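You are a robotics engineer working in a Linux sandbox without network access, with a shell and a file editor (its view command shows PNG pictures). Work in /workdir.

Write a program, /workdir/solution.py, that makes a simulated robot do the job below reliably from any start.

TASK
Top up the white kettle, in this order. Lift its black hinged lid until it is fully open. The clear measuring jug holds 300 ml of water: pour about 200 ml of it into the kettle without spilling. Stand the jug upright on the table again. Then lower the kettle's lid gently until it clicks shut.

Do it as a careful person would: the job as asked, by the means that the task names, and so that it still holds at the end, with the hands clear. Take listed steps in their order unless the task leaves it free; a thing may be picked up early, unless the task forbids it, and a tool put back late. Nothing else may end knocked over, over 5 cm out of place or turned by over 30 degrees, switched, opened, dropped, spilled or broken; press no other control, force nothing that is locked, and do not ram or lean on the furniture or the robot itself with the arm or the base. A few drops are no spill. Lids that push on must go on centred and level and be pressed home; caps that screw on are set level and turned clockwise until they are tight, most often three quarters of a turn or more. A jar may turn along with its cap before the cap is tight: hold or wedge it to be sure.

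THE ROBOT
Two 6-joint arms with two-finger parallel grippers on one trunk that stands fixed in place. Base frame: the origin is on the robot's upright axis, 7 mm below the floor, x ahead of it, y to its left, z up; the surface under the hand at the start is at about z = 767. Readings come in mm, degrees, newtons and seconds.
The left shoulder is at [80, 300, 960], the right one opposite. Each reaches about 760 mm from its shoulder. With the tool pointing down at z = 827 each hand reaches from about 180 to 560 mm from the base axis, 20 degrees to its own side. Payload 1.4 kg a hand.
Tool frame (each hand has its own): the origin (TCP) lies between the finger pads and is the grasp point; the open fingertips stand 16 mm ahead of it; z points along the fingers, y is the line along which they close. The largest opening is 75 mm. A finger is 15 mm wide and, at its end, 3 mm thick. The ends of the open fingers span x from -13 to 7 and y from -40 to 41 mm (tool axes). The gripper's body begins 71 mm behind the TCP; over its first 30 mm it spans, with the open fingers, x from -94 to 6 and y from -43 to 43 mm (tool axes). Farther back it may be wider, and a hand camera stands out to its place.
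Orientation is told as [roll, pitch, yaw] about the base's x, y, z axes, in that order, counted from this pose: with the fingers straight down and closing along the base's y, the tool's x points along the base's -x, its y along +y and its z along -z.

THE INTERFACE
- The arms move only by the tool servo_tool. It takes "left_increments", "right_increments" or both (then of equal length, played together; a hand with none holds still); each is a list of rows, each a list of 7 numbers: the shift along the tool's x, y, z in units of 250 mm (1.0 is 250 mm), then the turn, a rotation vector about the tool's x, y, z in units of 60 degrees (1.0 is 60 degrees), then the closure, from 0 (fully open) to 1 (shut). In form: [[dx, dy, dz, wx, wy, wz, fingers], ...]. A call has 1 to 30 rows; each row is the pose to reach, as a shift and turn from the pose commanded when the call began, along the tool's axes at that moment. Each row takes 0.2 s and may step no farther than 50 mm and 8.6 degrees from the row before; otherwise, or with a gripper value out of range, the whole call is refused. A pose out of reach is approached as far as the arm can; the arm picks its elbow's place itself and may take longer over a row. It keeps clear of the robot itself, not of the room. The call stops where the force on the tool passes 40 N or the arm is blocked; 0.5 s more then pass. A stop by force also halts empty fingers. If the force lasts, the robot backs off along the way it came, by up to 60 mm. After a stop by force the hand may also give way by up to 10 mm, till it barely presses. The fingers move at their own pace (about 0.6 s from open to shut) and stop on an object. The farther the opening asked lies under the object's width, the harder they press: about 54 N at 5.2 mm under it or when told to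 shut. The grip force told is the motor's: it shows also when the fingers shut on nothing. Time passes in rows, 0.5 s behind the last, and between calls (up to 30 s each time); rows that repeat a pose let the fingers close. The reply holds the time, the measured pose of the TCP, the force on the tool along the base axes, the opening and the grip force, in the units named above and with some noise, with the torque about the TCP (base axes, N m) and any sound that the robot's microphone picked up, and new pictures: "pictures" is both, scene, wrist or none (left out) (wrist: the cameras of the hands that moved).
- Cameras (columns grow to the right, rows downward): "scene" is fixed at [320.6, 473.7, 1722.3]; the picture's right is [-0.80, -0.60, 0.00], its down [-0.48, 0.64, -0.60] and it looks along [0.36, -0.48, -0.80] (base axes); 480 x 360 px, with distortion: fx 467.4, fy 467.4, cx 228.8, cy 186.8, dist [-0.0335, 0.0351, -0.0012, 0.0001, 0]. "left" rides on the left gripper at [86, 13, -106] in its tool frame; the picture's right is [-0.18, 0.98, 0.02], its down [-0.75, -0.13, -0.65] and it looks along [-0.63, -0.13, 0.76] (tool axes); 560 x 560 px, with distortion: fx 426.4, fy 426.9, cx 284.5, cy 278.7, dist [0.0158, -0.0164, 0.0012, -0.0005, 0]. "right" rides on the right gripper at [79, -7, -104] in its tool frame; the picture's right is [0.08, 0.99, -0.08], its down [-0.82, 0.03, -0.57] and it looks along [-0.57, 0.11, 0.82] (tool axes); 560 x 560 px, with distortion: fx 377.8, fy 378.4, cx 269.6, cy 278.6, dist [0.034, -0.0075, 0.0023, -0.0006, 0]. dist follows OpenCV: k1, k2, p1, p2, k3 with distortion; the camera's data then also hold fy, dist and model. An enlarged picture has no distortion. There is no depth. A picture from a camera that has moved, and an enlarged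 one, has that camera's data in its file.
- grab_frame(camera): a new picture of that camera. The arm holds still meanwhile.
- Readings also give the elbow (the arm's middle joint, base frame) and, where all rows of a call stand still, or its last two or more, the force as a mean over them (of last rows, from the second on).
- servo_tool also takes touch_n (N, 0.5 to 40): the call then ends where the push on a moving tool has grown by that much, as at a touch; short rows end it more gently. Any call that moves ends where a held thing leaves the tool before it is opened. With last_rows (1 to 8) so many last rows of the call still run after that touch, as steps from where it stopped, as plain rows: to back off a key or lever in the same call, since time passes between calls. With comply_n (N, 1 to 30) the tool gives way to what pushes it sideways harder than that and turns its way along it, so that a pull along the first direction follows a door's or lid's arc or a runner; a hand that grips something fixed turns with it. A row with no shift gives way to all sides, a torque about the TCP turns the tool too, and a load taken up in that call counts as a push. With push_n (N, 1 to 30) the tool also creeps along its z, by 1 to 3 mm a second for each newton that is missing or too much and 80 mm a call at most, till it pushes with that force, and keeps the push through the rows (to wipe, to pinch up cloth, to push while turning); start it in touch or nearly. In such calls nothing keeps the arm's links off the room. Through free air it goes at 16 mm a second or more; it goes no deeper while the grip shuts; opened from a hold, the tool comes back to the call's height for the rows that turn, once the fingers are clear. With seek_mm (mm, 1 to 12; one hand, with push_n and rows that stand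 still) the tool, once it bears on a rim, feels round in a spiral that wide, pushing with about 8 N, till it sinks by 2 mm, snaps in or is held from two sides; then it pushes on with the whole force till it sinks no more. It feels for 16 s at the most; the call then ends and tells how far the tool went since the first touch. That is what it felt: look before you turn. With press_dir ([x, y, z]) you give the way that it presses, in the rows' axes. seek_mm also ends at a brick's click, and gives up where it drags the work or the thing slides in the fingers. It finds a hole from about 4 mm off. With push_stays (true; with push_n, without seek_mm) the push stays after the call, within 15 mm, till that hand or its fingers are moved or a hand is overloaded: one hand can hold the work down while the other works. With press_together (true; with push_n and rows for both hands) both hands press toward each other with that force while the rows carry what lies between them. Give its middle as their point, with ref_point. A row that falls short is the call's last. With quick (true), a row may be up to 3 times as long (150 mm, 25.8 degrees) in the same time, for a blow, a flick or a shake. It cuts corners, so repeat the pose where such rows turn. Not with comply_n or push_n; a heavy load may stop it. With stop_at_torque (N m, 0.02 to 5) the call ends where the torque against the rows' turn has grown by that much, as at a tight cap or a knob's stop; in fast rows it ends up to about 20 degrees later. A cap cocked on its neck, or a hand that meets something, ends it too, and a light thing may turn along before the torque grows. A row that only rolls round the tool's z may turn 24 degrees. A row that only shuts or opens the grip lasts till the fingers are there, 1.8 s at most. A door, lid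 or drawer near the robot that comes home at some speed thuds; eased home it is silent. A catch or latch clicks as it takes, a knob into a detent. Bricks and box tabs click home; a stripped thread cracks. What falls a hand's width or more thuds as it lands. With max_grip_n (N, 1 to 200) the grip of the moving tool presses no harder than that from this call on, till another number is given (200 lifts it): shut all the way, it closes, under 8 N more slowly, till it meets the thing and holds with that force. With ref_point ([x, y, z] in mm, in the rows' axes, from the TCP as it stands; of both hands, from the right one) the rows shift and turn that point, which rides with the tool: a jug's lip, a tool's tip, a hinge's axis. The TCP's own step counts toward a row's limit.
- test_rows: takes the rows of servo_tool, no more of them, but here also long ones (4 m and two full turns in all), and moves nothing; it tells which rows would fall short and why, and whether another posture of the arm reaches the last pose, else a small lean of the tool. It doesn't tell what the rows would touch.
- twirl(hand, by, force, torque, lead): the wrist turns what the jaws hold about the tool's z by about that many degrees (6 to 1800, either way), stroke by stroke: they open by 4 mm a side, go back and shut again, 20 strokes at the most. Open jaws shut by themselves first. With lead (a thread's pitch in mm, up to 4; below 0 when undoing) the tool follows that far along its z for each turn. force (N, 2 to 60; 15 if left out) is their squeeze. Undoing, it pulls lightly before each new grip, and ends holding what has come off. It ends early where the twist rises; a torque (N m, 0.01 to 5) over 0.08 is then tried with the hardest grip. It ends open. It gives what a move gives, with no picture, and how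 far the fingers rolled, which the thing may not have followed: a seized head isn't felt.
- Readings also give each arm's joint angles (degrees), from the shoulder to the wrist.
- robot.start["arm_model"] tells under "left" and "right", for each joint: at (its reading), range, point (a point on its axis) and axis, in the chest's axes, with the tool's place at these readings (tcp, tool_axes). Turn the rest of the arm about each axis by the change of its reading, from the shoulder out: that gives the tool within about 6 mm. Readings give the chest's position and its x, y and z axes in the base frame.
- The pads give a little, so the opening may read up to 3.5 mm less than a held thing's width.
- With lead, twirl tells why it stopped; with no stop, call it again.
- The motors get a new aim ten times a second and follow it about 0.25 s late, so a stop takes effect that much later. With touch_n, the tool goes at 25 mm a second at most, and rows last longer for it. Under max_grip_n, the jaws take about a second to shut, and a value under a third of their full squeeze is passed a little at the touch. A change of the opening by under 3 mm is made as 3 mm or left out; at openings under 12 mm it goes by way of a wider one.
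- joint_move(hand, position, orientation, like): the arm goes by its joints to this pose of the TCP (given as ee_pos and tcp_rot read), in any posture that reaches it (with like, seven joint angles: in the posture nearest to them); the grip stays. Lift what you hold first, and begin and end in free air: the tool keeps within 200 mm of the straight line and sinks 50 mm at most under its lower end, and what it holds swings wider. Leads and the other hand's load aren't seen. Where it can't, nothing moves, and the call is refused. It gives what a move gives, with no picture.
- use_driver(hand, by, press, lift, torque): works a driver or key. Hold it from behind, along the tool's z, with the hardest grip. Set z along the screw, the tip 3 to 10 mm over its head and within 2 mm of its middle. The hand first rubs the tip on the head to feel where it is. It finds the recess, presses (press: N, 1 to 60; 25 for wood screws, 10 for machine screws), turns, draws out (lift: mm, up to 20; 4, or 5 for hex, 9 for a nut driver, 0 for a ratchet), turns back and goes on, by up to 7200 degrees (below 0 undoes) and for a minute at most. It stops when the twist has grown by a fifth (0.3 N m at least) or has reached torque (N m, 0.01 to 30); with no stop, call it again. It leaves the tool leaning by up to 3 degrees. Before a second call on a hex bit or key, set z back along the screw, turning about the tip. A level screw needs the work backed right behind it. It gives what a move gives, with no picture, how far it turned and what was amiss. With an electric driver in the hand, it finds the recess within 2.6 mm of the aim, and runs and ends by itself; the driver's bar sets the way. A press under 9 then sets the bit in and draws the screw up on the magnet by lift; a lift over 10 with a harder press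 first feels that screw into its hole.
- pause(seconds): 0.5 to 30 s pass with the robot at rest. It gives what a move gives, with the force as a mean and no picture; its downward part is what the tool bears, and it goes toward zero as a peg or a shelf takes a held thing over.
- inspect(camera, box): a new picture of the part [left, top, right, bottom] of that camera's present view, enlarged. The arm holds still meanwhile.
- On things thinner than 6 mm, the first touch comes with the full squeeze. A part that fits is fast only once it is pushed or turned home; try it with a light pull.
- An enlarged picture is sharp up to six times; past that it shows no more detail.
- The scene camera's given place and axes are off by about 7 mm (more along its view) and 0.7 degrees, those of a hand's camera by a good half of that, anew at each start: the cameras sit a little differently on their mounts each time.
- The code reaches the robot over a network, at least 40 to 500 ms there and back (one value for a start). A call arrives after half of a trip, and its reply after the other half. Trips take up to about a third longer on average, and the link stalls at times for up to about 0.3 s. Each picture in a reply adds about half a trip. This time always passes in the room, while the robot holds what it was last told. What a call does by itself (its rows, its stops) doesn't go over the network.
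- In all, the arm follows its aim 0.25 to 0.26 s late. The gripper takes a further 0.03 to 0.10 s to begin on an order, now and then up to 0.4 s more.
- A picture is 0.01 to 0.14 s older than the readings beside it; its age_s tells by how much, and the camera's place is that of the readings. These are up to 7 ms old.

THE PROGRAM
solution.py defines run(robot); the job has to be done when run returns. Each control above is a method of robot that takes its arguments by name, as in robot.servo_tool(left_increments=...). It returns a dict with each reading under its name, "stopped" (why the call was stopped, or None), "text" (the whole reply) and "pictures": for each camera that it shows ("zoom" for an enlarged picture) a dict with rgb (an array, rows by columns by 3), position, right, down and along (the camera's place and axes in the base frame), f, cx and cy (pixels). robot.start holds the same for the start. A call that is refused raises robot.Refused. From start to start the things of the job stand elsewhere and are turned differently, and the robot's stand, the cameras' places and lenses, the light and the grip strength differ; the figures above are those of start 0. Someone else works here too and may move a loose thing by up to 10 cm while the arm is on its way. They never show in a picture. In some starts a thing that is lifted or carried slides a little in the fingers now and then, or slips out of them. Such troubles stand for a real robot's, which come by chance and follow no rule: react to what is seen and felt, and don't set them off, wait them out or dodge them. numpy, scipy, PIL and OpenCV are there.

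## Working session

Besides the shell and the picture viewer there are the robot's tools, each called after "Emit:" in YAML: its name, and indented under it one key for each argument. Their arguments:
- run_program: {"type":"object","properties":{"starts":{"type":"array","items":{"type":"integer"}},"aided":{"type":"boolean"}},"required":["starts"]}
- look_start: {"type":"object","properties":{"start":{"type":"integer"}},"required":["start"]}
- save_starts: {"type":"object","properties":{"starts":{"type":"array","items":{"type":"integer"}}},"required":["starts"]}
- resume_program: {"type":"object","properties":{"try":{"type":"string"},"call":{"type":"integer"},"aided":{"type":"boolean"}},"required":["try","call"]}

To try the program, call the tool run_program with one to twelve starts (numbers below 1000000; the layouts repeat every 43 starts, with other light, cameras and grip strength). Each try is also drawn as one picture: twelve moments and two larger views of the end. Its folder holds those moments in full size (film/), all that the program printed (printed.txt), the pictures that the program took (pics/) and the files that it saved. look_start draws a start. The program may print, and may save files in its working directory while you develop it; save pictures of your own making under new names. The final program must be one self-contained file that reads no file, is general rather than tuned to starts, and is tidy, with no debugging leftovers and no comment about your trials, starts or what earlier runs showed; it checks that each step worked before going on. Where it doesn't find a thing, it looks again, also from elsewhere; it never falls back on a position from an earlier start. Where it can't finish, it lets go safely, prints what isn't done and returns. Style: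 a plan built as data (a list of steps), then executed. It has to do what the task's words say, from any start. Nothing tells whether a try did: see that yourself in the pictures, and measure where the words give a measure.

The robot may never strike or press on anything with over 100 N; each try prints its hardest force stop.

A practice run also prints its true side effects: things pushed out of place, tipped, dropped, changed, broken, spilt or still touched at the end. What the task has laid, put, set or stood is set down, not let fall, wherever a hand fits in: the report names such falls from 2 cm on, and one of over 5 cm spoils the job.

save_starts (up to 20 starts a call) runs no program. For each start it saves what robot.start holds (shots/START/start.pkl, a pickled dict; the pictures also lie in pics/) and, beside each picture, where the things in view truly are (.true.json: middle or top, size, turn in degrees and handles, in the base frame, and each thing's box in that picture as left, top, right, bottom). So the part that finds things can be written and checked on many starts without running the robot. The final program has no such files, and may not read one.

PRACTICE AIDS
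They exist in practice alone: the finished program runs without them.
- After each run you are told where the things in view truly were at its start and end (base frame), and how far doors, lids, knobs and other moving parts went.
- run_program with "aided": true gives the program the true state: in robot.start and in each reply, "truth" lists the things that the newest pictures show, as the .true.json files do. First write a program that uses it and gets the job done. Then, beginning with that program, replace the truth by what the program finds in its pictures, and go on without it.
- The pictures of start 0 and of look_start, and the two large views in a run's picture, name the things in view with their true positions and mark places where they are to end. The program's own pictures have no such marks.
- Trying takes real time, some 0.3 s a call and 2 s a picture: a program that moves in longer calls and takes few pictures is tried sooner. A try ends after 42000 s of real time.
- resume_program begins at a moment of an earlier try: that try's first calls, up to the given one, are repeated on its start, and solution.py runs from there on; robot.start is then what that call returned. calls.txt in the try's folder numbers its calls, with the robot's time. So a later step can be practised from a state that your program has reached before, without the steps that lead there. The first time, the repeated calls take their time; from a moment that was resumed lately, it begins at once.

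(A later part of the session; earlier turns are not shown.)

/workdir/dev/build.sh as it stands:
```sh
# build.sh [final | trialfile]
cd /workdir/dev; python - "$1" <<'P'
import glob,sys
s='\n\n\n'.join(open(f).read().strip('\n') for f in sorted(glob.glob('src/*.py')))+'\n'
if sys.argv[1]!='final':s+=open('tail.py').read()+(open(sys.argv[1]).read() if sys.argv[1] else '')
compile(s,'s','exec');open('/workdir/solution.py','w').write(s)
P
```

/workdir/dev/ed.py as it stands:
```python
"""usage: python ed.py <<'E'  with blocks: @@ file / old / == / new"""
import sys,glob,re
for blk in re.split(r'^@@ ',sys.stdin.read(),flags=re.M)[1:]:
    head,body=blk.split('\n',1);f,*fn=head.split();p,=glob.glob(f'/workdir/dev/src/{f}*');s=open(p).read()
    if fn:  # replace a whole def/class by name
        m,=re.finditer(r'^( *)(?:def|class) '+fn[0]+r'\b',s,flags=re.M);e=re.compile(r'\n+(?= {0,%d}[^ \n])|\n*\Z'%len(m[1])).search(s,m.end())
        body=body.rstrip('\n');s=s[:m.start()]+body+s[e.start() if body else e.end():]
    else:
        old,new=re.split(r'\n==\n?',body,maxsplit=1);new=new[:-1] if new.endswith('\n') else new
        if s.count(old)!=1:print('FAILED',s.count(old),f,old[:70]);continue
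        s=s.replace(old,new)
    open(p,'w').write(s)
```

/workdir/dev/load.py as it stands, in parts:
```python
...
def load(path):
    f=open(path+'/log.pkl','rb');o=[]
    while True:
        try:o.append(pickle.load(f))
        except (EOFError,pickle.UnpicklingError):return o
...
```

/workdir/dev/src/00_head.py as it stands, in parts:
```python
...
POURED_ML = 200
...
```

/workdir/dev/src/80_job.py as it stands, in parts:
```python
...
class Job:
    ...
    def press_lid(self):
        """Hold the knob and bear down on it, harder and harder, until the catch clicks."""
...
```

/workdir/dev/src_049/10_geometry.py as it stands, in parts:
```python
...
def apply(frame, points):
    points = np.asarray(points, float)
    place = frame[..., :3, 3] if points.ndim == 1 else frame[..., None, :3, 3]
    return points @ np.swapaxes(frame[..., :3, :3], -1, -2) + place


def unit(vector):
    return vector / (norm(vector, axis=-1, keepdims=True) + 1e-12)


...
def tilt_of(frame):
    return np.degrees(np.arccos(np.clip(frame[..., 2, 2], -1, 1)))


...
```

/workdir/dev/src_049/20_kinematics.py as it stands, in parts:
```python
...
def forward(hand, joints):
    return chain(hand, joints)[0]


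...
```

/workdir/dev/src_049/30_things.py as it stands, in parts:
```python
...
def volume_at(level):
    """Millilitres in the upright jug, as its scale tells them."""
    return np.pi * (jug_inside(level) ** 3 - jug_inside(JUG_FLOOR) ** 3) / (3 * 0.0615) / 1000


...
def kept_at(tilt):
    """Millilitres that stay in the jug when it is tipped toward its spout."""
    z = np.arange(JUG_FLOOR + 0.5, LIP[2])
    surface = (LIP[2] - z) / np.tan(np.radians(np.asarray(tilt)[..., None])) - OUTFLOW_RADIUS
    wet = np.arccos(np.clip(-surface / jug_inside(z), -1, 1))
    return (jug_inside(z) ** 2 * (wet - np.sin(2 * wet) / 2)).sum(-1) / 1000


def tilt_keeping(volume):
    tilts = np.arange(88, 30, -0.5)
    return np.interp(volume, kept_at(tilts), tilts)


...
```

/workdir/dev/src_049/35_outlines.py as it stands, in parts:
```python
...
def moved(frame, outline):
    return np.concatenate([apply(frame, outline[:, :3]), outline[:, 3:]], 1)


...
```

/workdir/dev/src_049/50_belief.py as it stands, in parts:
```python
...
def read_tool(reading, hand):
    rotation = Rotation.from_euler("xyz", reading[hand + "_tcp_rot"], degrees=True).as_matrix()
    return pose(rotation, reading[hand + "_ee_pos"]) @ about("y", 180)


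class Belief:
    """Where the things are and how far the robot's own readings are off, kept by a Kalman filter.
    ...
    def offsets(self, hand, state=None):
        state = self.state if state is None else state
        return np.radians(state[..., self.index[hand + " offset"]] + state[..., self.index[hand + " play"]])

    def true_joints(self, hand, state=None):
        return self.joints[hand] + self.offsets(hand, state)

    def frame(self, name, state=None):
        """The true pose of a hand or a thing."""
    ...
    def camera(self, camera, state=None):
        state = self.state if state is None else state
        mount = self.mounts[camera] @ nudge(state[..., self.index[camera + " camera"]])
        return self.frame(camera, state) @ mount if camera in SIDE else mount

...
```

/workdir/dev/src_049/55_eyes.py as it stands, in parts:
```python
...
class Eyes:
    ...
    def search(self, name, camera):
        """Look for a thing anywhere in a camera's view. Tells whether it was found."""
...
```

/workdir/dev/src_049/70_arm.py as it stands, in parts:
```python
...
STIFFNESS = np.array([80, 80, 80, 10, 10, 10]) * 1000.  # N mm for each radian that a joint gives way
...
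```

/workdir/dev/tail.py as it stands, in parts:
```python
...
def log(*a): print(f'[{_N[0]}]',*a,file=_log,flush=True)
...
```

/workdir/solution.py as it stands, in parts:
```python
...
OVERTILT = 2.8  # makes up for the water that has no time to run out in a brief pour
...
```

View /workdir/runs/052_start856688/film.png

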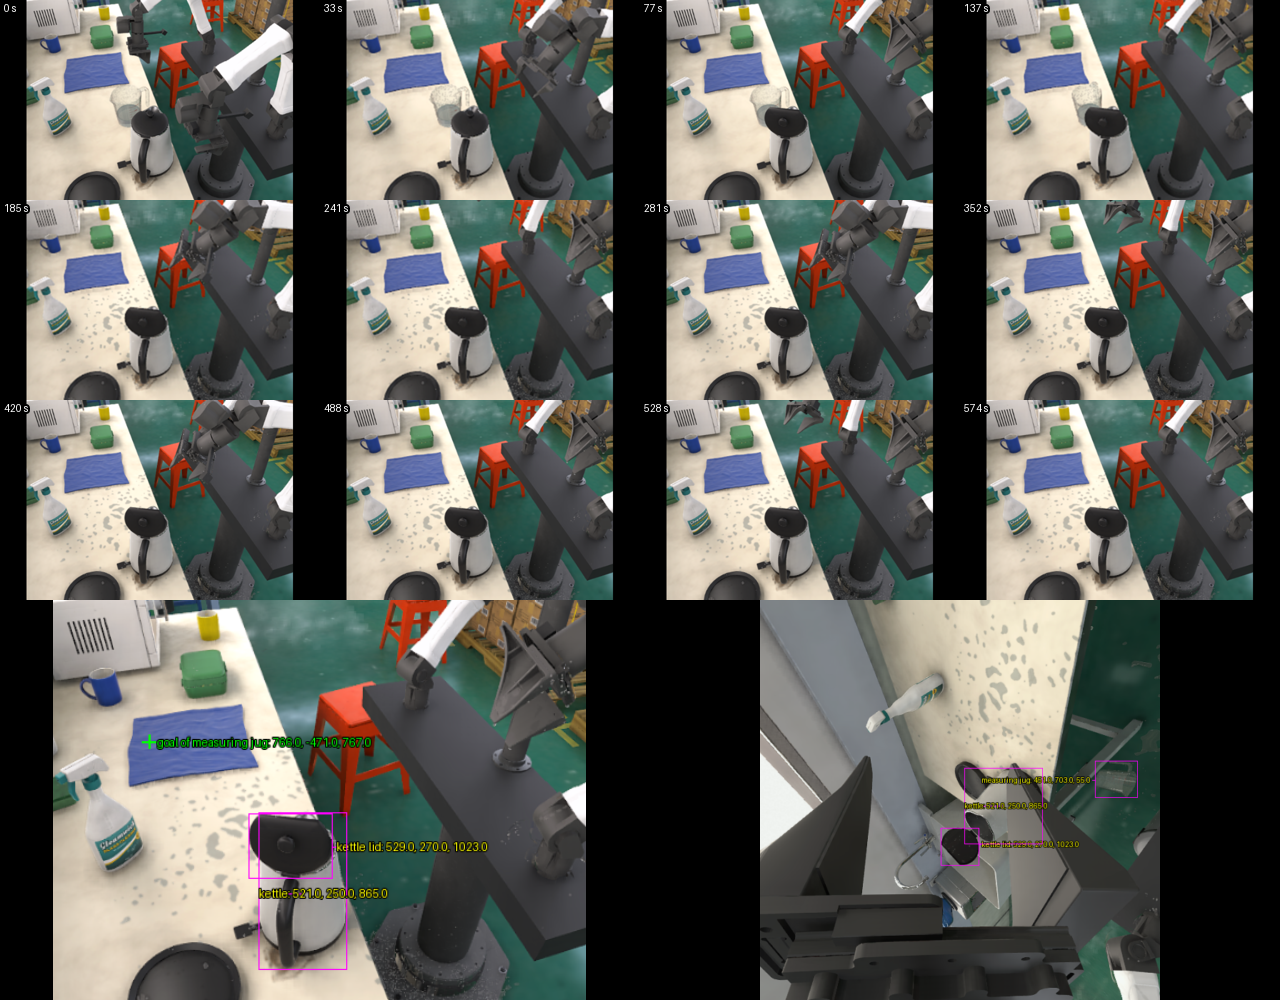

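```bash
cd /workdir/dev; cat t18.py; python t18.py '03[2-9]*' '04*' '051*' 2>&1 | cut -c1-170 | tail -70
```

```text
from load import *
import re
R=[]
for d in sorted(sum([glob.glob('/workdir/runs/'+g) for g in sys.argv[1:]],[])):
    try:T=open(d+'/log.txt').read().split('\n')
    except:continue
    lv=lambda l:float(l.split()[-1]) if re.search('see jug .* ok',l) and 'tilt' not in l else None
    num=lambda x:int(re.match(r'\[(\d+)',x)[1])
    for i,l in enumerate(T):
        if '<< pour' in l and '!!' not in T[i-1]:
            v0=[(lv(x),num(x)) for x in T[:i] if lv(x)][-1];nx=([k for k in range(i,len(T)) if '>> pour' in T[k]]+[len(T)])[0];v1=[(lv(x),num(x)) for x in T[i:nx] if lv(x)]
            j=max(k for k in range(i) if '>> pour' in T[k])
            M=[num(x) for x in T[j:i] if ' miss ' in x]
            if len(M)!=3 or not v1:continue
            L=load(d);st=pickle.load(open(d+f'/state{num(l)}.pkl','rb'));B=Belief(st[4]);vars(B).update(st[1]);h=st[3];tl=[];ro=[]
            for n in M[:2]:
                B.moved(h,read_tool(L[n][2],h));F=B.frame('jug');tl.append(tilt_of(F));ro.append(np.degrees(np.arcsin(F[2,1])))
            tt=[L[m][2].get('time_s',np.nan) for m in M]
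            r=[volume_at(v0[0]),*tl,tilt_keeping(volume_at(v0[0])-200)+3,ro[1],tt[1]-tt[0],volume_at(v1[-1][0])]
            R.append(r);print(d[14:].ljust(14),' '.join('%6.1f'%x for x in r),'poured %.0f'%(r[0]-r[6]),v0[1],v1[:2])
R=np.array(R)
for cols in ([2],[1],[1,2],[0,2],[2,5],[1,2,5]):
    A=np.c_[np.ones(len(R)),R[:,cols]-R[:,cols].mean(0)];x=np.linalg.lstsq(A,R[:,6],rcond=None)[0];print(cols,R[:,cols].mean(0).round(1),x.round(2),(A@x-R[:,6]).std().round(1))
033_start39     285.8   71.3   74.2   74.9    0.4    3.3  105.2 poured 181 68 [(18.1, 103), (18.1, 104)]
033_start41     305.4   68.0   77.3   73.4   -0.1    2.9   51.8 poured 254 96 [(11.3, 134), (11.2, 135)]
034_start63     307.9   69.6   73.8   73.3   -0.1    2.9  110.6 poured 197 76 [(17.5, 111), (18.8, 111)]
034_start65     282.6   71.3   76.6   75.1   -0.4    4.4   55.6 poured 227 68 [(11.3, 101), (11.6, 101)]
034_start68     295.6   70.5   75.5   74.1   -0.5    2.6   89.1 poured 207 43 [(16.1, 79), (16.0, 79)]
034_start70     285.8   71.7   75.3   74.9   -1.1    2.5   92.9 poured 193 44 [(16.6, 82), (16.5, 82)]
034_start74     289.9   70.7   75.2   74.6    1.0    2.7   93.7 poured 196 63 [(16.7, 103), (16.6, 103)]
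034_start75     283.4   72.1   75.5   75.0   -1.8    2.9   76.1 poured 207 43 [(14.2, 80), (14.3, 80)]
034_start76     281.0   71.0   75.9   75.2    0.6    4.3   71.5 poured 209 41 [(14.1, 78), (13.7, 78)]
034_start83     289.1   71.8   74.7   74.6    0.4    3.4   96.0 poured 193 45 [(17.4, 82), (16.9, 82)]
034_start85     278.5   71.1   76.7   75.4   -0.7    3.1   57.1 poured 221 42 [(12.1, 75), (11.8, 75)]
036_start259918  283.4   70.0   76.7   75.0   -0.0    2.5   70.0 poured 213 121 [(13.9, 160), (13.5, 160)]
036_start520589  281.8   70.8   76.0   75.2   -1.1    2.8   70.8 poured 211 71 [(13.6, 105)]
037_start677150  284.2   72.3   74.2   75.0   -0.8    2.4   97.5 poured 187 67 [(17.8, 106), (17.1, 106)]
042_start259918  282.6   69.5   75.4   75.1   -0.1    2.3   68.5 poured 214 95 [(13.0, 133), (13.3, 133)]
042_start4300   288.3   71.6   73.9   74.7   -1.0    2.8  105.2 poured 183 74 [(18.2, 113), (18.1, 113)]
042_start4307   281.0   74.5   74.7   75.2    1.3    2.5   71.5 poured 209 121 [(14.5, 157), (13.7, 157)]
042_start4309   283.4   70.8   75.9   75.0    0.5    2.4   77.6 poured 206 92 [(14.7, 128), (14.5, 128)]
042_start4313   282.6   71.4   76.6   75.1   -0.3    2.4   76.9 poured 206 68 [(14.7, 109), (14.4, 109)]
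042_start4321   284.2   70.1   76.4   75.0    0.4    3.2   87.6 poured 197 70 [(16.9, 108), (15.8, 108)]
042_start4338   287.5   70.9   74.7   74.7    0.4    2.6  102.9 poured 185 69 [(18.7, 107), (17.8, 107)]
042_start677150  283.4   71.9   74.0   75.0    0.5    2.3  105.2 poured 178 68 [(19.0, 105), (18.1, 105)]
042_start729328  285.8   66.5   76.4   74.9   -0.2    3.0   77.6 poured 208 108 [(14.3, 147), (14.5, 147)]
043_start21009  287.5   70.5   75.0   74.7    0.9    2.4   96.0 poured 191 44 [(17.4, 80), (16.9, 80)]
043_start401905  290.7   71.2   74.2   74.5    0.2    2.4  109.8 poured 181 43 [(18.6, 80), (18.7, 80)]
043_start44731  297.3   69.9   74.4   74.0   -0.0    2.6  103.7 poured 194 45 [(17.7, 80), (17.9, 80)]
043_start465018  283.4   72.4   75.4   75.0    1.8    2.3   58.6 poured 225 65 [(12.1, 100), (12.0, 100)]
043_start505818  299.7   68.4   75.2   73.8   -1.0    2.7  110.6 poured 189 98 [(18.8, 132), (18.8, 132)]
043_start577575  285.8   70.9   74.6   74.9   -0.6    2.7   74.6 poured 211 70 [(13.6, 106), (14.1, 106)]
043_start587555  282.6   71.7   75.6   75.1   -0.0    2.6   64.7 poured 218 71 [(13.1, 107), (12.8, 107)]
043_start652646  285.8   70.8   75.3   74.9    0.4    2.4   83.7 poured 202 89 [(15.5, 125), (15.3, 125)]
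043_start839373  290.7   69.5   76.1   74.5    0.2    3.1   93.7 poured 197 132 [(16.7, 170), (16.6, 170)]
043_start964753  286.7   71.1   75.2   74.8   -0.1    3.3   84.5 poured 202 75 [(15.6, 112), (15.4, 112)]
044_start19     292.4   71.0   74.3   74.4    0.6    2.9   95.2 poured 197 80 [(17.2, 116), (16.8, 116)]
044_start25     289.9   71.2   74.5   74.6    0.6    2.7  106.8 poured 183 78 [(17.9, 115), (18.3, 115)]
044_start27     287.5   71.8   74.4   74.7   -0.1    2.3   96.0 poured 191 88 [(17.2, 125), (16.9, 125)]
044_start32     287.5   71.6   74.6   74.7   -0.1    2.5  102.1 poured 185 102 [(18.3, 138), (17.7, 138)]
044_start36     284.2   71.1   75.4   75.0   -0.6    2.3   76.9 poured 207 82 [(14.4, 120)]
044_start40     279.3   71.6   76.0   75.4    0.3    3.0   79.1 poured 200 82 [(14.9, 120), (14.7, 120)]
046_start343749  283.4   69.6   75.7   75.0   -0.6    3.1   71.5 poured 212 182 [(13.9, 219), (13.7, 219)]
046_start890285  289.9   68.4   75.1   74.6   -0.1    2.8  100.6 poured 189 92 [(17.8, 131), (17.5, 131)]
047_start19     289.1   69.1   72.4   74.6    0.4    2.8  117.6 poured 172 43 [(20.2, 82), (19.8, 82)]
047_start19     117.6   72.0   74.4   91.0   -0.2    2.8   86.0 poured 32 99 [(15.9, 136), (15.6, 136)]
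047_start25     286.7   69.2   72.9   74.8    0.6    2.7  112.9 poured 174 43 [(19.4, 81), (19.2, 81)]
047_start25     112.9   71.3   74.3   91.0    0.9    2.5   96.0 poured 17 98 [(16.6, 135), (16.9, 135)]
047_start27     287.5   69.4   72.6   74.7   -0.7    2.4  119.9 poured 168 43 [(20.5, 81), (20.2, 81)]
047_start27     119.9   72.4   74.2   91.0   -0.1    2.5   99.8 poured 20 98 [(17.7, 135), (17.4, 135)]
047_start31     299.7   67.9   71.4   73.8   -0.9    2.5  103.7 poured 196 72 [(17.4, 106), (17.6, 106)]
047_start31     103.7   70.5   73.6   91.0   -1.3    2.5   79.9 poured 24 123 [(14.6, 159), (14.8, 159)]
047_start36     283.4   69.1   73.5   75.0   -0.3    2.3  109.1 poured 174 42 [(21.6, 80), (21.0, 88)]
047_start36     109.1   72.0   75.0   91.0   -0.3    2.3   64.7 poured 44 97 [(12.8, 134)]
048_start25     287.5   70.0   73.4   74.7    0.9    2.5  104.4 poured 183 43 [(19.1, 80), (18.9, 80)]
048_start27     287.5   71.2   72.5   74.7   -0.5    2.2  113.7 poured 174 44 [(19.7, 83), (19.4, 83)]
048_start27     113.7   73.1   74.0   91.0   -0.3    2.2  100.6 poured 13 100 [(17.9, 137), (17.5, 137)]
048_start40     281.8   72.1   73.0   75.2   -0.2    2.8   94.5 poured 187 44 [(16.7, 84), (16.7, 84)]
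048_start890285  289.9   67.9   72.1   74.6   -0.0    2.7  149.4 poured 140 94 [(23.0, 137), (22.8, 137)]
048_start890285  149.4   72.4   75.2   91.0    0.1    2.5   80.7 poured 69 154 [(15.1, 195), (14.9, 195)]
051_start10     294.8   71.2   73.9   74.2   -0.7    2.6   81.4 poured 213 67 [(15.0, 102), (15.0, 102)]
051_start25     286.7   70.7   75.4   74.8    0.4    2.6   95.2 poured 191 43 [(16.3, 81), (16.8, 81)]
051_start27     286.7   71.8   74.9   74.8   -0.0    2.3  112.2 poured 174 44 [(18.9, 84), (18.8, 84)]
051_start27     112.2   73.3   76.5   91.0    0.4    2.4   65.4 poured 47 101 [(13.3, 139), (12.9, 139)]
051_start31     299.7   69.8   74.7   73.8   -1.1    2.5   79.9 poured 220 72 [(14.5, 107), (14.8, 107)]
051_start38     289.9   71.6   74.9   74.6    0.9    3.4   82.2 poured 208 72 [(15.4, 113), (15.1, 113)]
051_start39     286.7   70.9   75.5   74.8    0.7    3.6   79.1 poured 208 70 [(14.6, 109), (14.7, 109)]
[2] [74.7] [ 90.2 -10.3] 12.0
[1] [70.8] [90.2 -3.2] 16.8
[1, 2] [70.8 74.7] [ 90.2  -2.4 -10.1] 11.5
[0, 2] [270.   74.7] [ 90.2   0.1 -10.3] 11.7
[2, 5] [74.7  2.8] [ 90.2 -10.2  -2. ] 11.9
[1, 2, 5] [70.8 74.7  2.8] [90.2 -2.5 -9.9 -2.6] 11.5
```

```bash
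cd /workdir/dev; cat > t21.py <<'E'
from load import *
import re
R=[];N=[]
for d in sorted(sum([glob.glob('/workdir/runs/'+g) for g in sys.argv[1:]],[])):
    try:T=open(d+'/log.txt').read().split('\n')
    except:continue
    lv=lambda l:float(l.split()[-1]) if re.search('see jug .* ok',l) and 'tilt' not in l else None
    num=lambda x:int(re.match(r'\[(\d+)',x)[1])
    for i,l in enumerate(T):
        if '<< pour' in l and '!!' not in T[i-1]:
            v0=[(lv(x),num(x)) for x in T[:i] if lv(x)][-1];nx=([k for k in range(i,len(T)) if '>> pour' in T[k]]+[len(T)])[0];v1=[(lv(x),num(x)) for x in T[i:nx] if lv(x)]
            j=max(k for k in range(i) if '>> pour' in T[k])
            M=[num(x) for x in T[j:i] if ' miss ' in x]
            if len(M)!=3 or not v1 or 'TILT' not in T[i-1]:continue
            L=load(d);st=pickle.load(open(d+f'/state{num(l)}.pkl','rb'));B=Belief(st[4]);vars(B).update(st[1]);h=st[3];tl=[];tr=[]
            for n in M[:2]:
                B.moved(h,read_tool(L[n][2],h));F=B.frame('jug');tl.append(tilt_of(F))
                t=[t for t in L[n][2].get('truth',[]) if t['name']=='measuring jug'];tr.append(t[0]['tilt'] if t else np.nan)
            if not R and t:print(t[0])
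            tt=[L[m][2].get('time_s',np.nan) for m in M]
            r=[volume_at(v0[0]),*tl,*tr,tt[1]-tt[0],tt[2]-tt[1]-.2*len(L[M[2]][1][h+'_increments']),volume_at(v1[-1][0])]
            R.append(r);print(d[14:].ljust(16),h[0],' '.join('%6.1f'%x for x in r))
R=np.array(R);R=R[np.isfinite(R).all(1)]
for cols in ([2],[4],[2,4],[3,4],[4,5],[4,6],[0,4],[2,4,5,6]):
    A=np.c_[np.ones(len(R)),R[:,cols]-R[:,cols].mean(0)];x=np.linalg.lstsq(A,R[:,-1],rcond=None)[0];print(cols,R[:,cols].mean(0).round(1),x.round(2),(A@x-R[:,-1]).std().round(1))
print('est-true',(R[:,1:3]-R[:,3:5]).mean(0).round(2),(R[:,1:3]-R[:,3:5]).std(0).round(2))
E
python t21.py '03[0-9]*' '04*' '051*' 2>&1 | cut -c1-420 | tail -62
```

```text
{'name': 'measuring jug', 'centre': [564.0, 211.0, 1045.0], 'size': [173.0, 120.0, 145.0], 'yaw': 50.0, 'tilt': 74, 'foot_top_z': [941.0, 1149.0], 'handles': [[574.0, 223.0, 1124.0]]}
032_start12      l  283.4   71.6   73.9   71.0   74.0    3.3    0.8   86.8
032_start16      r  302.2   70.9   71.7   72.0   73.0    3.2    0.8   93.7
032_start19      r  289.1   71.2   73.9   71.0   74.0    3.0    0.7   99.8
032_start23      r  294.8   70.4   74.3   70.0   74.0    3.7    0.9  107.5
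032_start8       r  285.0   72.4   73.1   72.0   73.0    3.1    0.8   96.0
033_start26      l  292.4   71.1   74.2   71.0   74.0    2.7    0.7   99.8
033_start28      l  281.8   71.7   76.0   71.0   75.0    2.9    0.7   78.4
033_start30      l  287.5   71.0   74.9   71.0   75.0    3.0    0.7   99.1
033_start35      r  285.8   71.2   75.4   71.0   75.0    2.7    0.6   80.7
033_start36      r  288.3   70.6   75.8   70.0   76.0    2.4    0.6   81.4
033_start37      l  309.5   69.1   74.3   69.0   74.0    2.4    0.6   92.2
033_start39      l  285.8   71.3   74.2   71.0   74.0    3.3    0.9  105.2
033_start41      l  305.4   68.0   77.3   68.0   78.0    2.9    0.7   51.8
036_start259918  l  283.4   70.0   76.7   70.0   76.0    2.5    0.6   70.0
036_start520589  l  281.8   70.8   76.0   70.0   76.0    2.8    0.7   70.8
037_start677150  r  284.2   72.3   74.2   73.0   74.0    2.4    0.6   97.5
044_start19      r  292.4   71.0   74.3   71.0   74.0    2.9    0.7   95.2
044_start25      r  289.9   71.2   74.5   71.0   74.0    2.7    0.6  106.8
044_start27      r  287.5   71.8   74.4   71.0   74.0    2.3    0.6   96.0
044_start32      r  287.5   71.6   74.6   71.0   74.0    2.5    0.6  102.1
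044_start36      r  284.2   71.1   75.4   70.0   75.0    2.3    0.6   76.9
044_start40      r  279.3   71.6   76.0   70.0   75.0    3.0    0.7   79.1
046_start343749  l  283.4   69.6   75.7   70.0   76.0    3.1    0.6   71.5
046_start890285  l  289.9   68.4   75.1   67.0   74.0    2.8    0.6  100.6
047_start19      r  289.1   69.1   72.4   69.0   72.0    2.8    0.7  117.6
047_start19      r  117.6   72.0   74.4   72.0   74.0    2.8    0.8   86.0
047_start25      r  286.7   69.2   72.9   69.0   73.0    2.7    0.6  112.9
047_start25      r  112.9   71.3   74.3   71.0   74.0    2.5    0.6   96.0
047_start27      r  287.5   69.4   72.6   69.0   72.0    2.4    0.6  119.9
047_start27      r  119.9   72.4   74.2   72.0   74.0    2.5    0.6   99.8
047_start31      l  299.7   67.9   71.4   69.0   73.0    2.5    0.6  103.7
047_start31      l  103.7   70.5   73.6   70.0   74.0    2.5    0.6   79.9
047_start36      r  283.4   69.1   73.5   68.0   73.0    2.3    0.5  109.1
047_start36      r  109.1   72.0   75.0   72.0   75.0    2.3    0.5   64.7
048_start25      r  287.5   70.0   73.4   70.0   73.0    2.5    0.7  104.4
048_start27      r  287.5   71.2   72.5   71.0   72.0    2.2    0.7  113.7
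048_start27      r  113.7   73.1   74.0   73.0   73.0    2.2    0.6  100.6
048_start40      r  281.8   72.1   73.0   71.0   72.0    2.8    0.7   94.5
048_start890285  l  289.9   67.9   72.1   66.0   70.0    2.7    0.6  149.4
048_start890285  l  149.4   72.4   75.2   71.0   74.0    2.5    0.8   80.7
051_start10      r  294.8   71.2   73.9   72.0   75.0    2.6    0.7   81.4
051_start25      r  286.7   70.7   75.4   71.0   75.0    2.6    0.6   95.2
051_start27      r  286.7   71.8   74.9   71.0   74.0    2.3    0.6  112.2
051_start27      r  112.2   73.3   76.5   73.0   76.0    2.4    0.6   65.4
051_start31      l  299.7   69.8   74.7   70.0   75.0    2.5    0.6   79.9
051_start38      l  289.9   71.6   74.9   71.0   74.0    3.4    0.8   82.2
051_start39      l  286.7   70.9   75.5   70.0   75.0    3.6    0.8   79.1
[2] [74.4] [92.9 -9.9] 11.6
[4] [74.1] [ 92.9 -11.1] 8.7
[2, 4] [74.4 74.1] [ 92.9   1.2 -12.1] 8.7
[3, 4] [70.5 74.1] [ 92.9  -1.8 -10.7] 8.4
[4, 5] [74.1  2.7] [ 92.9 -11.1   0.2] 8.7
[4, 6] [74.1  0.7] [ 92.9 -11.1 -11.6] 8.7
[0, 4] [259.8  74.1] [ 92.9   0.1 -10.9] 8.1
[2, 4, 5, 6] [74.4 74.1  2.7  0.7] [ 92.9   1.1 -12.2   6.5 -30.7] 8.5
est-true [0.3 0.3] [0.6 0.6]
```

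```bash
cd /workdir/dev; python t18.py '03[4-9]*' '04[2-6]*' '051*' | grep poured > pours.txt; python - <<'E'
import numpy as np,re,glob
R=[];P=[]
for l in open('pours.txt'):
    w=l.split();r=list(map(float,w[1:8]))
    if r[0]<200:continue
    d,=glob.glob('/workdir/runs/'+w[0]);ot=float(re.search(r'^OVERTILT = ([\d.]+)',open(d+'/solution.py').read(),re.M)[1])
    T=open(d+'/log.txt').read();T=T[:T.rindex('>> pour')];p=re.findall(r'WAY the jug \S+ (\w+) \[\[\((.*?)\)',T)[-1];hd=re.findall(r"mouth \S+ \w+ \[(.*?)\]",T)[-1]
    want=r[3]-3+ot;R.append([r[3]-3-r[1],r[2]-want,r[5],r[0]-r[6],ot]);P.append((p[0][0],abs(int(p[1].split(',')[0])),int(p[1].split(',')[1]),int(hd)))
R=np.array(R);print(len(R),R.mean(0).round(2),R.std(0).round(2))
for y in (1,3):
    A=np.c_[np.ones(len(R)),R[:,0],R[:,2]-2.7];x=np.linalg.lstsq(A,R[:,y],rcond=None)[0];s=(A@x-R[:,y]).std();print(y,x.round(2),'+-',(s*np.sqrt(np.diag(np.linalg.inv(A.T@A)))).round(2),s.round(2))
for name,f in (('hand',lambda p:p[0]),('around',lambda p:p[1]>75),('lean',lambda p:p[2]),('far',lambda p:p[3]<0)):
    for k in sorted({f(p) for p in P}):
        m=np.array([f(p)==k for p in P]);print(name,k,m.sum(),R[m][:,[0,1,3]].mean(0).round(1),R[m,3].std().round(1))
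E
grep -n -B2 -A12 -m1 "xxxx" /dev/null; python - <<'E'
import re
for s in (871066,873537):
    L=[l.split() for l in open(f'/workdir/runs/052_start{s}/calls.txt') if re.match(r'\d',l)]
    print(s,' '.join(f'{w[0]}{w[3][0]}{float(w[1])-float(v[1]):.1f}' for v,w in zip(L[70:150],L[71:151])))
E
```

```text
45 [  0.89   0.85   2.78 200.86   2.61] [ 1.15  0.76  0.47 12.77  0.43]
1 [0.5  0.39 0.08] +- [0.11 0.08 0.19] 0.61
3 [199.42   0.9    8.09] +- [2.27 1.58 3.84] 12.09
hand l 25 [  1.3   1.2 203.5] 11.5
hand r 20 [  0.4   0.4 197.5] 13.4
around False 32 [  0.9   0.8 199.5] 13.0
around True 13 [  0.9   0.9 204.1] 11.6
lean 30 14 [  1.    0.7 200.7] 11.3
lean 45 26 [  0.8   0.9 199.8] 13.7
lean 58 5 [  1.1   0.9 207.1] 9.4
far False 15 [  0.8   0.9 210.7] 9.9
far True 30 [  0.9   0.8 196. ] 11.1
871066 72s2.8 73g0.5 74i0.5 75s8.8 76g0.4 77i0.6 78s5.2 79s2.6 80s2.1 81s1.7 82s1.7 83s2.5 84s2.6 85i0.4 86g0.9 87s6.0 88s5.0 89i0.4 90g0.8 91s4.6 92i0.3 93g0.9 94s3.4 95s1.7 96s3.3 97g0.3 98i0.6 99i2.9 100s4.9 101s1.7 102g0.4 103i0.6 104i2.8 105g0.9 106s2.9 107g0.4 108g0.8 109i0.6 110s3.9 111s1.7 112s1.6 113s3.1 114g0.4 115i0.6 116s2.6 117s3.1 118g0.4 119s4.5 120g0.3 121i0.7 122g2.8 123s2.5 124g0.4 125i0.6 126s4.8 127s1.6 128s1.7 129s2.7 130s2.1 131s1.7 132s1.7 133s2.5 134s5.2 135g0.4 136i1.0 137g3.7 138i1.0 139s6.9 140g0.3 141i0.6 142s4.2 143i0.5 144g0.9 145s4.0 146i0.4 147g0.9 148s3.2 149s1.7 150s2.3 151s2.8
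873537 72i0.5 73s4.7 74s2.6 75s2.3 76s1.6 77s1.7 78s2.4 79s2.9 80i0.4 81g0.9 82s4.7 83i0.4 84g0.7 85s3.9 86i0.3 87g0.8 88s3.4 89s1.8 90s3.1 91g0.3 92i0.5 93i3.0 94s8.0 95s6.4 96s1.6 97g0.4 98i0.5 99i2.9 100g0.9 101s2.8 102g0.4 103g0.5 104i0.5 105s4.1 106s1.6 107s3.3 108g0.3 109i0.5 110s2.7 111s3.2 112g0.3 113s7.9 114s5.6 115g0.4 116i0.5 117s4.8 118s2.7 119s2.0 120s1.8 121s1.6 122s2.7 123s2.6 124g0.4 125i0.5 126s6.6 127i0.4 128g0.9 129s3.5 130i0.4 131g0.8 132s3.2 133s1.7 134s2.2 135s2.8 136s2.9 137s4.2 138s4.1 139s2.8 140g0.3 141i0.5 142s4.2 143i0.3 144g0.9 145s3.3 146i0.3 147g0.9 148s3.3 149s1.7 150s1.8 151s2.9
```

```bash
cd /workdir/dev; cat > t22.py <<'E'
from load import *
import re
R=[]
for d in sorted(sum([glob.glob('/workdir/runs/'+g) for g in sys.argv[1:]],[])):
    try:T=open(d+'/log.txt').read().split('\n')
    except:continue
    lv=lambda l:float(l.split()[-1]) if re.search('see jug .* ok',l) and 'tilt' not in l else None
    num=lambda x:int(re.match(r'\[(\d+)',x)[1])
    for i,l in enumerate(T):
        if '<< pour' in l and '!!' not in T[i-1]:
            v0=[(lv(x),num(x)) for x in T[:i] if lv(x)][-1];nx=([k for k in range(i,len(T)) if '>> pour' in T[k]]+[len(T)])[0];v1=[(lv(x),num(x)) for x in T[i:nx] if lv(x)]
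            j=max(k for k in range(i) if '>> pour' in T[k]);M=[num(x) for x in T[j:i] if ' miss ' in x]
            if len(M)!=3 or not v1:continue
            L=load(d);st=pickle.load(open(d+f'/state{num(l)}.pkl','rb'));B=Belief(st[4]);vars(B).update(st[1]);h=st[3];tl=[];tr=[];Q=[]
            for n in M[:2]:
                B.moved(h,read_tool(L[n][2],h));F=B.frame('jug');tl.append(tilt_of(F));Q.append(B.true_joints(h))
                t=[t for t in L[n][2].get('truth',[]) if t['name']=='measuring jug'];tr.append(t[0]['tilt'] if t else np.nan)
            q=Q[1];hold=inv(forward(h,q))@F;J=forward(h,q+np.radians(np.eye(7,6,-1)*.01))@hold
            dt=(tilt_of(J[1:])-tilt_of(J[0]))/.01;z=apply(J,(-20,0,60))[:,2];dz=(z[1:]-z[0])/np.radians(.01)
            tt=[L[m][2]['time_s'] for m in M];cam=unit(F[:3,3]-B.camera('scene')[:3,3])
            R.append(dict(name=d[14:],left=h=='left',head=st[0]['heading'],v0=volume_at(v0[0]),v1=volume_at(v1[-1][0]),e1=tl[0],e2=tl[1],t1=tr[0],t2=tr[1],dwell=tt[1]-tt[0],
              nd=len(L[M[0]][1][h+'_increments']),nb=len(L[M[2]][1][h+'_increments']),soft=-np.degrees(dt@(dz/STIFFNESS)),camy=cam@F[:3,1],camz=cam@F[:3,2],roll=np.degrees(F[2,1]),
              offt=dt@np.degrees(B.offsets(h)),dirx=F[0,2],diry=F[1,2],**{f'dt{k}':dt[k] for k in range(6)},**{f's{k}':-dt[k]*np.tanh(dz[k]/30) for k in range(1,6)}))
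pickle.dump(R,open('pours.pkl','wb'))
E
python t22.py '03[2-9]*' '04*' '051*'; python - <<'E'
import pickle,numpy as np
R=pickle.load(open('pours.pkl','rb'));D={k:np.array([r[k] for r in R],float) for k in R[0] if k!='name'};D['hs']=np.sign(D['head']);D['acamy']=abs(D['camy']);D['top']=1.*(D['v0']<200);print(len(R))
Y={'res_est':D['v1']+11*(D['e2']-74),'res_true':D['v1']+11*(D['t2']-74),'est-true':11*(D['e2']+D['e1']-D['t2']-D['t1'])/2}
for n,y in Y.items():
    m=np.isfinite(y);c={k:np.corrcoef(v[m],y[m])[0,1] for k,v in D.items() if np.isfinite(v[m]).all() and v[m].std()>1e-6 and k!='v1'}
    print(n,m.sum(),'mean %.1f sd %.1f'%(y[m].mean(),y[m].std()),[(k,round(float(v),2)) for k,v in sorted(c.items(),key=lambda x:-abs(x[1]))[:8]])
E
```

```text
75
res_est 75 mean 98.2 sd 12.0 [('head', -0.46), ('hs', -0.44), ('dt5', 0.42), ('diry', -0.38), ('s5', -0.3), ('e1', -0.27), ('v0', 0.21), ('top', -0.19)]
res_true 47 mean 94.1 sd 8.7 [('top', -0.37), ('v0', 0.37), ('camz', 0.31), ('e1', -0.31), ('t1', -0.28), ('nd', 0.25), ('hs', -0.21), ('head', -0.21)]
est-true 47 mean 3.4 sd 6.5 [('dt5', 0.47), ('head', -0.44), ('diry', -0.41), ('hs', -0.37), ('s3', -0.37), ('offt', -0.36), ('roll', 0.33), ('s2', -0.31)]
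```

```bash
cd /workdir/runs; python - <<'E'
import re,glob,os
for s,a,b in ((856688,60,100),(871066,165,199)):
    L=[l.split() for l in open(f'052_start{s}/calls.txt') if re.match(r'\d',l)]
    print(s,' '.join(f'{w[0]}{w[3][0]}{float(w[1])-float(v[1]):.1f}' for v,w in zip(L[a:b],L[a+1:b+1])))
    print([os.path.basename(f)[:-4] for f in sorted(glob.glob(f'052_start{s}/pics/*.png'))][slice(32,58) if s==856688 else slice(-16,None)])
E
```

```text
856688 62g0.6 63s5.3 64s4.4 65i0.1 66g0.5 67s3.6 68i0.2 69g0.5 70s3.2 71s1.4 72s1.5 73s2.7 74g0.1 75i0.3 76i2.6 77s3.9 78s1.5 79s1.4 80s2.3 81s4.4 82g0.1 83i0.7 84g3.4 85i0.7 86i1.4 87i1.4 88i1.3 89s4.0 90g0.2 91i0.6 92i1.5 93i1.6 94i1.8 95g1.5 96i0.7 97i1.3 98i1.3 99i1.4 100s3.9 101s3.1
['082_zoom', '083_left', '086_zoom', '087_left', '093_left', '094_zoom', '095_zoom', '102_scene', '103_zoom', '104_scene', '105_zoom', '106_zoom', '107_zoom', '108_zoom', '110_left', '111_zoom', '113_zoom', '114_zoom', '115_zoom', '116_scene', '117_zoom', '118_zoom', '119_zoom', '120_zoom', '124_right', '125_zoom']
871066 167s1.7 168s2.7 169s2.3 170s2.3 171s2.6 172s1.6 173s1.7 174s2.5 175s4.4 176g0.4 177i0.9 178g3.5 179i1.1 180s5.4 181g0.4 182i0.6 183s4.4 184i0.4 185g0.8 186s3.4 187i0.3 188g0.8 189s3.5 190s1.7 191s1.8 192s5.9 193s1.7 194s1.7 195s2.4 196s2.8 197i0.4 198g1.1 199s4.9
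['192_zoom', '193_left', '195_zoom', '197_left', '211_scene', '212_zoom', '213_scene', '214_zoom', '216_left', '217_zoom', '219_zoom', '220_left', '222_zoom', '223_left', '233_zoom', '234_left']
```

```bash
cd /workdir/runs; python - <<'E'
import cv2,numpy as np
a,b='052_start856688/','052_start871066/'
fs=[a+'pics/093_left.png',a+'pics/094_zoom.png',a+'pics/102_scene.png',b+'pics/195_zoom.png',b+'pics/197_left.png',b+'pics/216_left.png']
ims=[]
for f in fs:
    im=cv2.imread(f);k=420/max(im.shape);im=cv2.resize(im,None,fx=k,fy=k,interpolation=cv2.INTER_AREA);o=np.zeros((420,420,3),'u1');o[:im.shape[0],:im.shape[1]]=im[:420,:420];ims.append(o)
cv2.imwrite('../dev/a.png',np.vstack([np.hstack(ims[:3]),np.hstack(ims[3:])]))
E
sed -n 162,178p 052_start871066/calls.txt | tr '\n' ';'; grep -h -o "blocked.*" */printed.txt | sort | uniq -c; grep -l blocked */printed.txt
```

```text
162 366.9 s inspect;163 367.9 s grab_frame;164 371.2 s servo_tool;165 372.9 s servo_tool;166 374.5 s servo_tool;167 376.2 s servo_tool;168 378.9 s servo_tool;169 381.2 s servo_tool;170 383.5 s servo_tool;171 386.1 s servo_tool;172 387.7 s servo_tool;173 389.4 s servo_tool;174 391.9 s servo_tool;175 396.3 s servo_tool;176 396.7 s grab_frame;177 397.6 s inspect;178 401.1 s grab_frame;      1 blocked; the commanded pose is now the measured one
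052_start871066/printed.txt
```

View /workdir/dev/a.png

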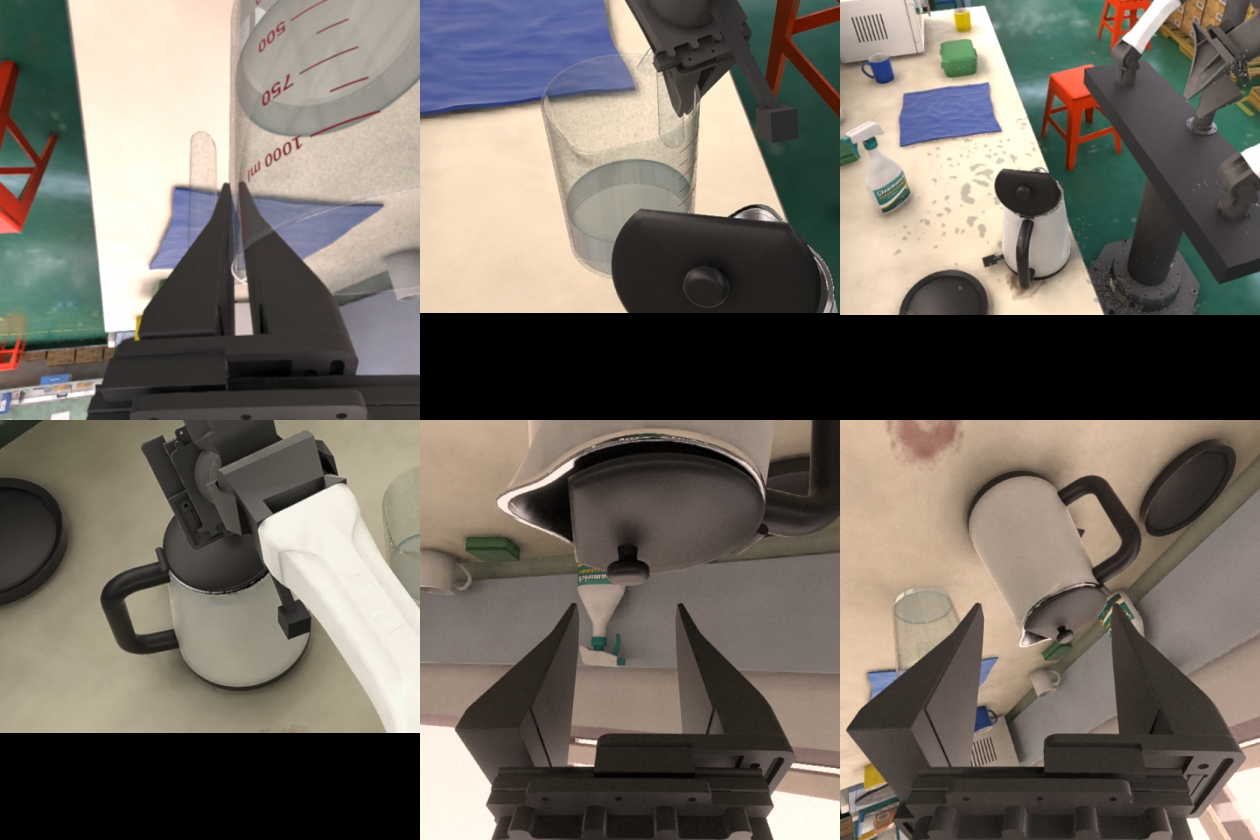

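```bash
cd /workdir/dev; python ed.py <<'E'
@@ 30
OVERTILT = 2.8  # makes up for the water that has no time to run out in a brief pour

==
@@ 30
def from_rod(points, start, end, radius):
==
def overtilt(heading, due):
    """The further tilt that makes up for the water that has no time to run out, for a pour from either side."""
    return np.interp(heading, [-40, 40], [2.6, 1.7]) * np.interp(due, [0, POURED_ML], [0.5, 1])


def from_rod(points, start, end, radius):
@@ 80
        tilts = np.linspace(tilt_of(self.belief.frame("jug")), tilt_keeping(goal), 8)
        loads = np.minimum(kept_at(tilts - OVERTILT), water)
==
        tilts = np.linspace(tilt_of(self.belief.frame("jug")), tilt_keeping(goal), 8)
        further = overtilt(self.heading, water - goal)
        loads = np.minimum(kept_at(tilts - further), water)
@@ 80
tilts[-1] + OVERTILT
==
tilts[-1] + further
E
sed -n 1,14p src/30_things.py; grep -n OVERTILT src/*; python smoke.py 0 10 25 | tail -2; awk 'length>120' src/*.py | wc -l; bash build.sh
python - <<'E'
import glob,re,collections
C=collections.Counter()
for f in glob.glob('/workdir/runs/0[3-5]*/log.txt'):
    T=open(f).read()
    for m in re.finditer(r'>> press_lid(.*?)(?:click|<< press_lid)',T,re.S):
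        C[sum(12<float(g)<30 for g in re.findall(r'gap ([\d.]+)',m[1]))+1]+=1
print('presses needed',sorted(C.items()))
E
```

```text
# ---------------------------------------------------------------- the kettle and the jug
# Each has its frame on the table under its axis, with x toward its handle.

LID_OPEN = 82
KNOB = np.array([-13., 0, 219])
LIP = np.array([-71., 0, 144])
JUG_FLOOR = 4.2
OUTFLOW_RADIUS = 65.4  # a little short of the lip, for the water stands that much higher while it runs

JUG_BALLS = np.array([(r * np.cos(a), r * np.sin(a), z, 8) for a in np.radians(np.arange(0, 360, 30))
                      for r, z in ((45, 8), (47, 50), (49, 95), (52, 138))]
                     + [(-66, 0, 140, 5), (-53, 0, 117, 6), (86, 0, 125, 14), (90, 0, 85, 14), (89, 0, 40, 14)])


10:r-130/15,r-40/30 25:r130/30
clean 2 picks [0 1 1]
0
presses needed [(1, 7), (2, 30), (3, 21), (4, 6)]
```

```bash
cd /workdir/dev; cat ../runs/049_start613593/printed.txt | head -1; python - <<'E'
from load import *
import re
for f in sorted(glob.glob('/workdir/runs/0[3-5]*/log.txt')):
    T=open(f).read()
    for m in re.finditer(r'>> press_lid(.*?)(click|<< press_lid)',T,re.S):
        if sum(12<float(g)<30 for g in re.findall(r'gap ([\d.]+)',m[1]))>=3:
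            n=int(re.findall(r'\n\[(\d+)\]',m[1])[-1]);L=load(f[:-8]);h=[k for k in L[n][1]][0].split('_')[0]
            print(f[14:-8],m[2],re.search('WAY the knob (.*)',m[1])[1],[np.round(L[k][2][h+'_ft_force']).astype(int).tolist() for k in range(n-4,n+1)],[round(L[k][2][h+'_ee_pos'][2]-L[n-4][2][h+'_ee_pos'][2],1) for k in range(n-3,n+1)])
E
```

```text
lift the lid: the check doesn't hold yet
030_start14 click 0.0 left [70, 70] [[3, -1, 2], [1, 1, 12], [2, 1, 18], [-1, 3, 22], [2, 1, 26]] [-3.6, -5.7, -10.2, -14.8]
032_start23 click 0.6 right [290, 45] [[2, 0, 2], [-4, -3, 10], [-4, -3, 16], [0, -1, 24], [0, -1, 26]] [-5.1, -8.5, -15.4, -21.7]
033_start36 click 0.4 left [240, 55] [[5, -4, 3], [-2, 1, 11], [0, 0, 19], [-1, -3, 22], [-4, 1, 24]] [-4.9, -8.4, -13.1, -19.6]
033_start41 click 0.4 left [80, 55] [[6, 0, 4], [3, 1, 13], [-2, 2, 17], [-2, 4, 21], [-1, 4, 24]] [-5.8, -8.7, -13.2, -20.9]
034_start85 click 0.4 left [240, 55] [[2, 0, 1], [-1, -1, 12], [-2, -1, 16], [0, -1, 22], [-4, -3, 25]] [-4.8, -7.1, -13.4, -17.4]
043_start964753 click 0.0 left [100, 70] [[-2, 0, 0], [4, 3, 14], [-2, 2, 17], [0, 4, 22], [-2, 3, 26]] [-2.8, -4.7, -8.2, -13.9]
```

```bash
cd /workdir/dev; python ed.py <<'E'
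@@ 80
(10, 17, 23, 28):
==
(10, 17, 23, 28, 33):
E
python smoke.py 0 3 | tail -1; bash build.sh final; cp ../solution.py final_053.py; cat > draw.py <<'E'
import glob,secrets
used={int(d.split('start')[-1]) for d in glob.glob('/workdir/runs/*_start*') if d.split('start')[-1].isdigit()}
S=[]
while len(S)<12:
    s=secrets.randbelow(10**6)
    if s not in used:S.append(s)
print(S,[s%43 for s in S])
E
python draw.py
```

```text
clean 1 picks [0 0 1]
[185974, 542174, 440609, 156978, 824125, 364379, 50966, 353265, 346096, 666445, 998964, 344707] [42, 30, 31, 28, 30, 40, 11, 20, 32, 31, 31, 19]
```

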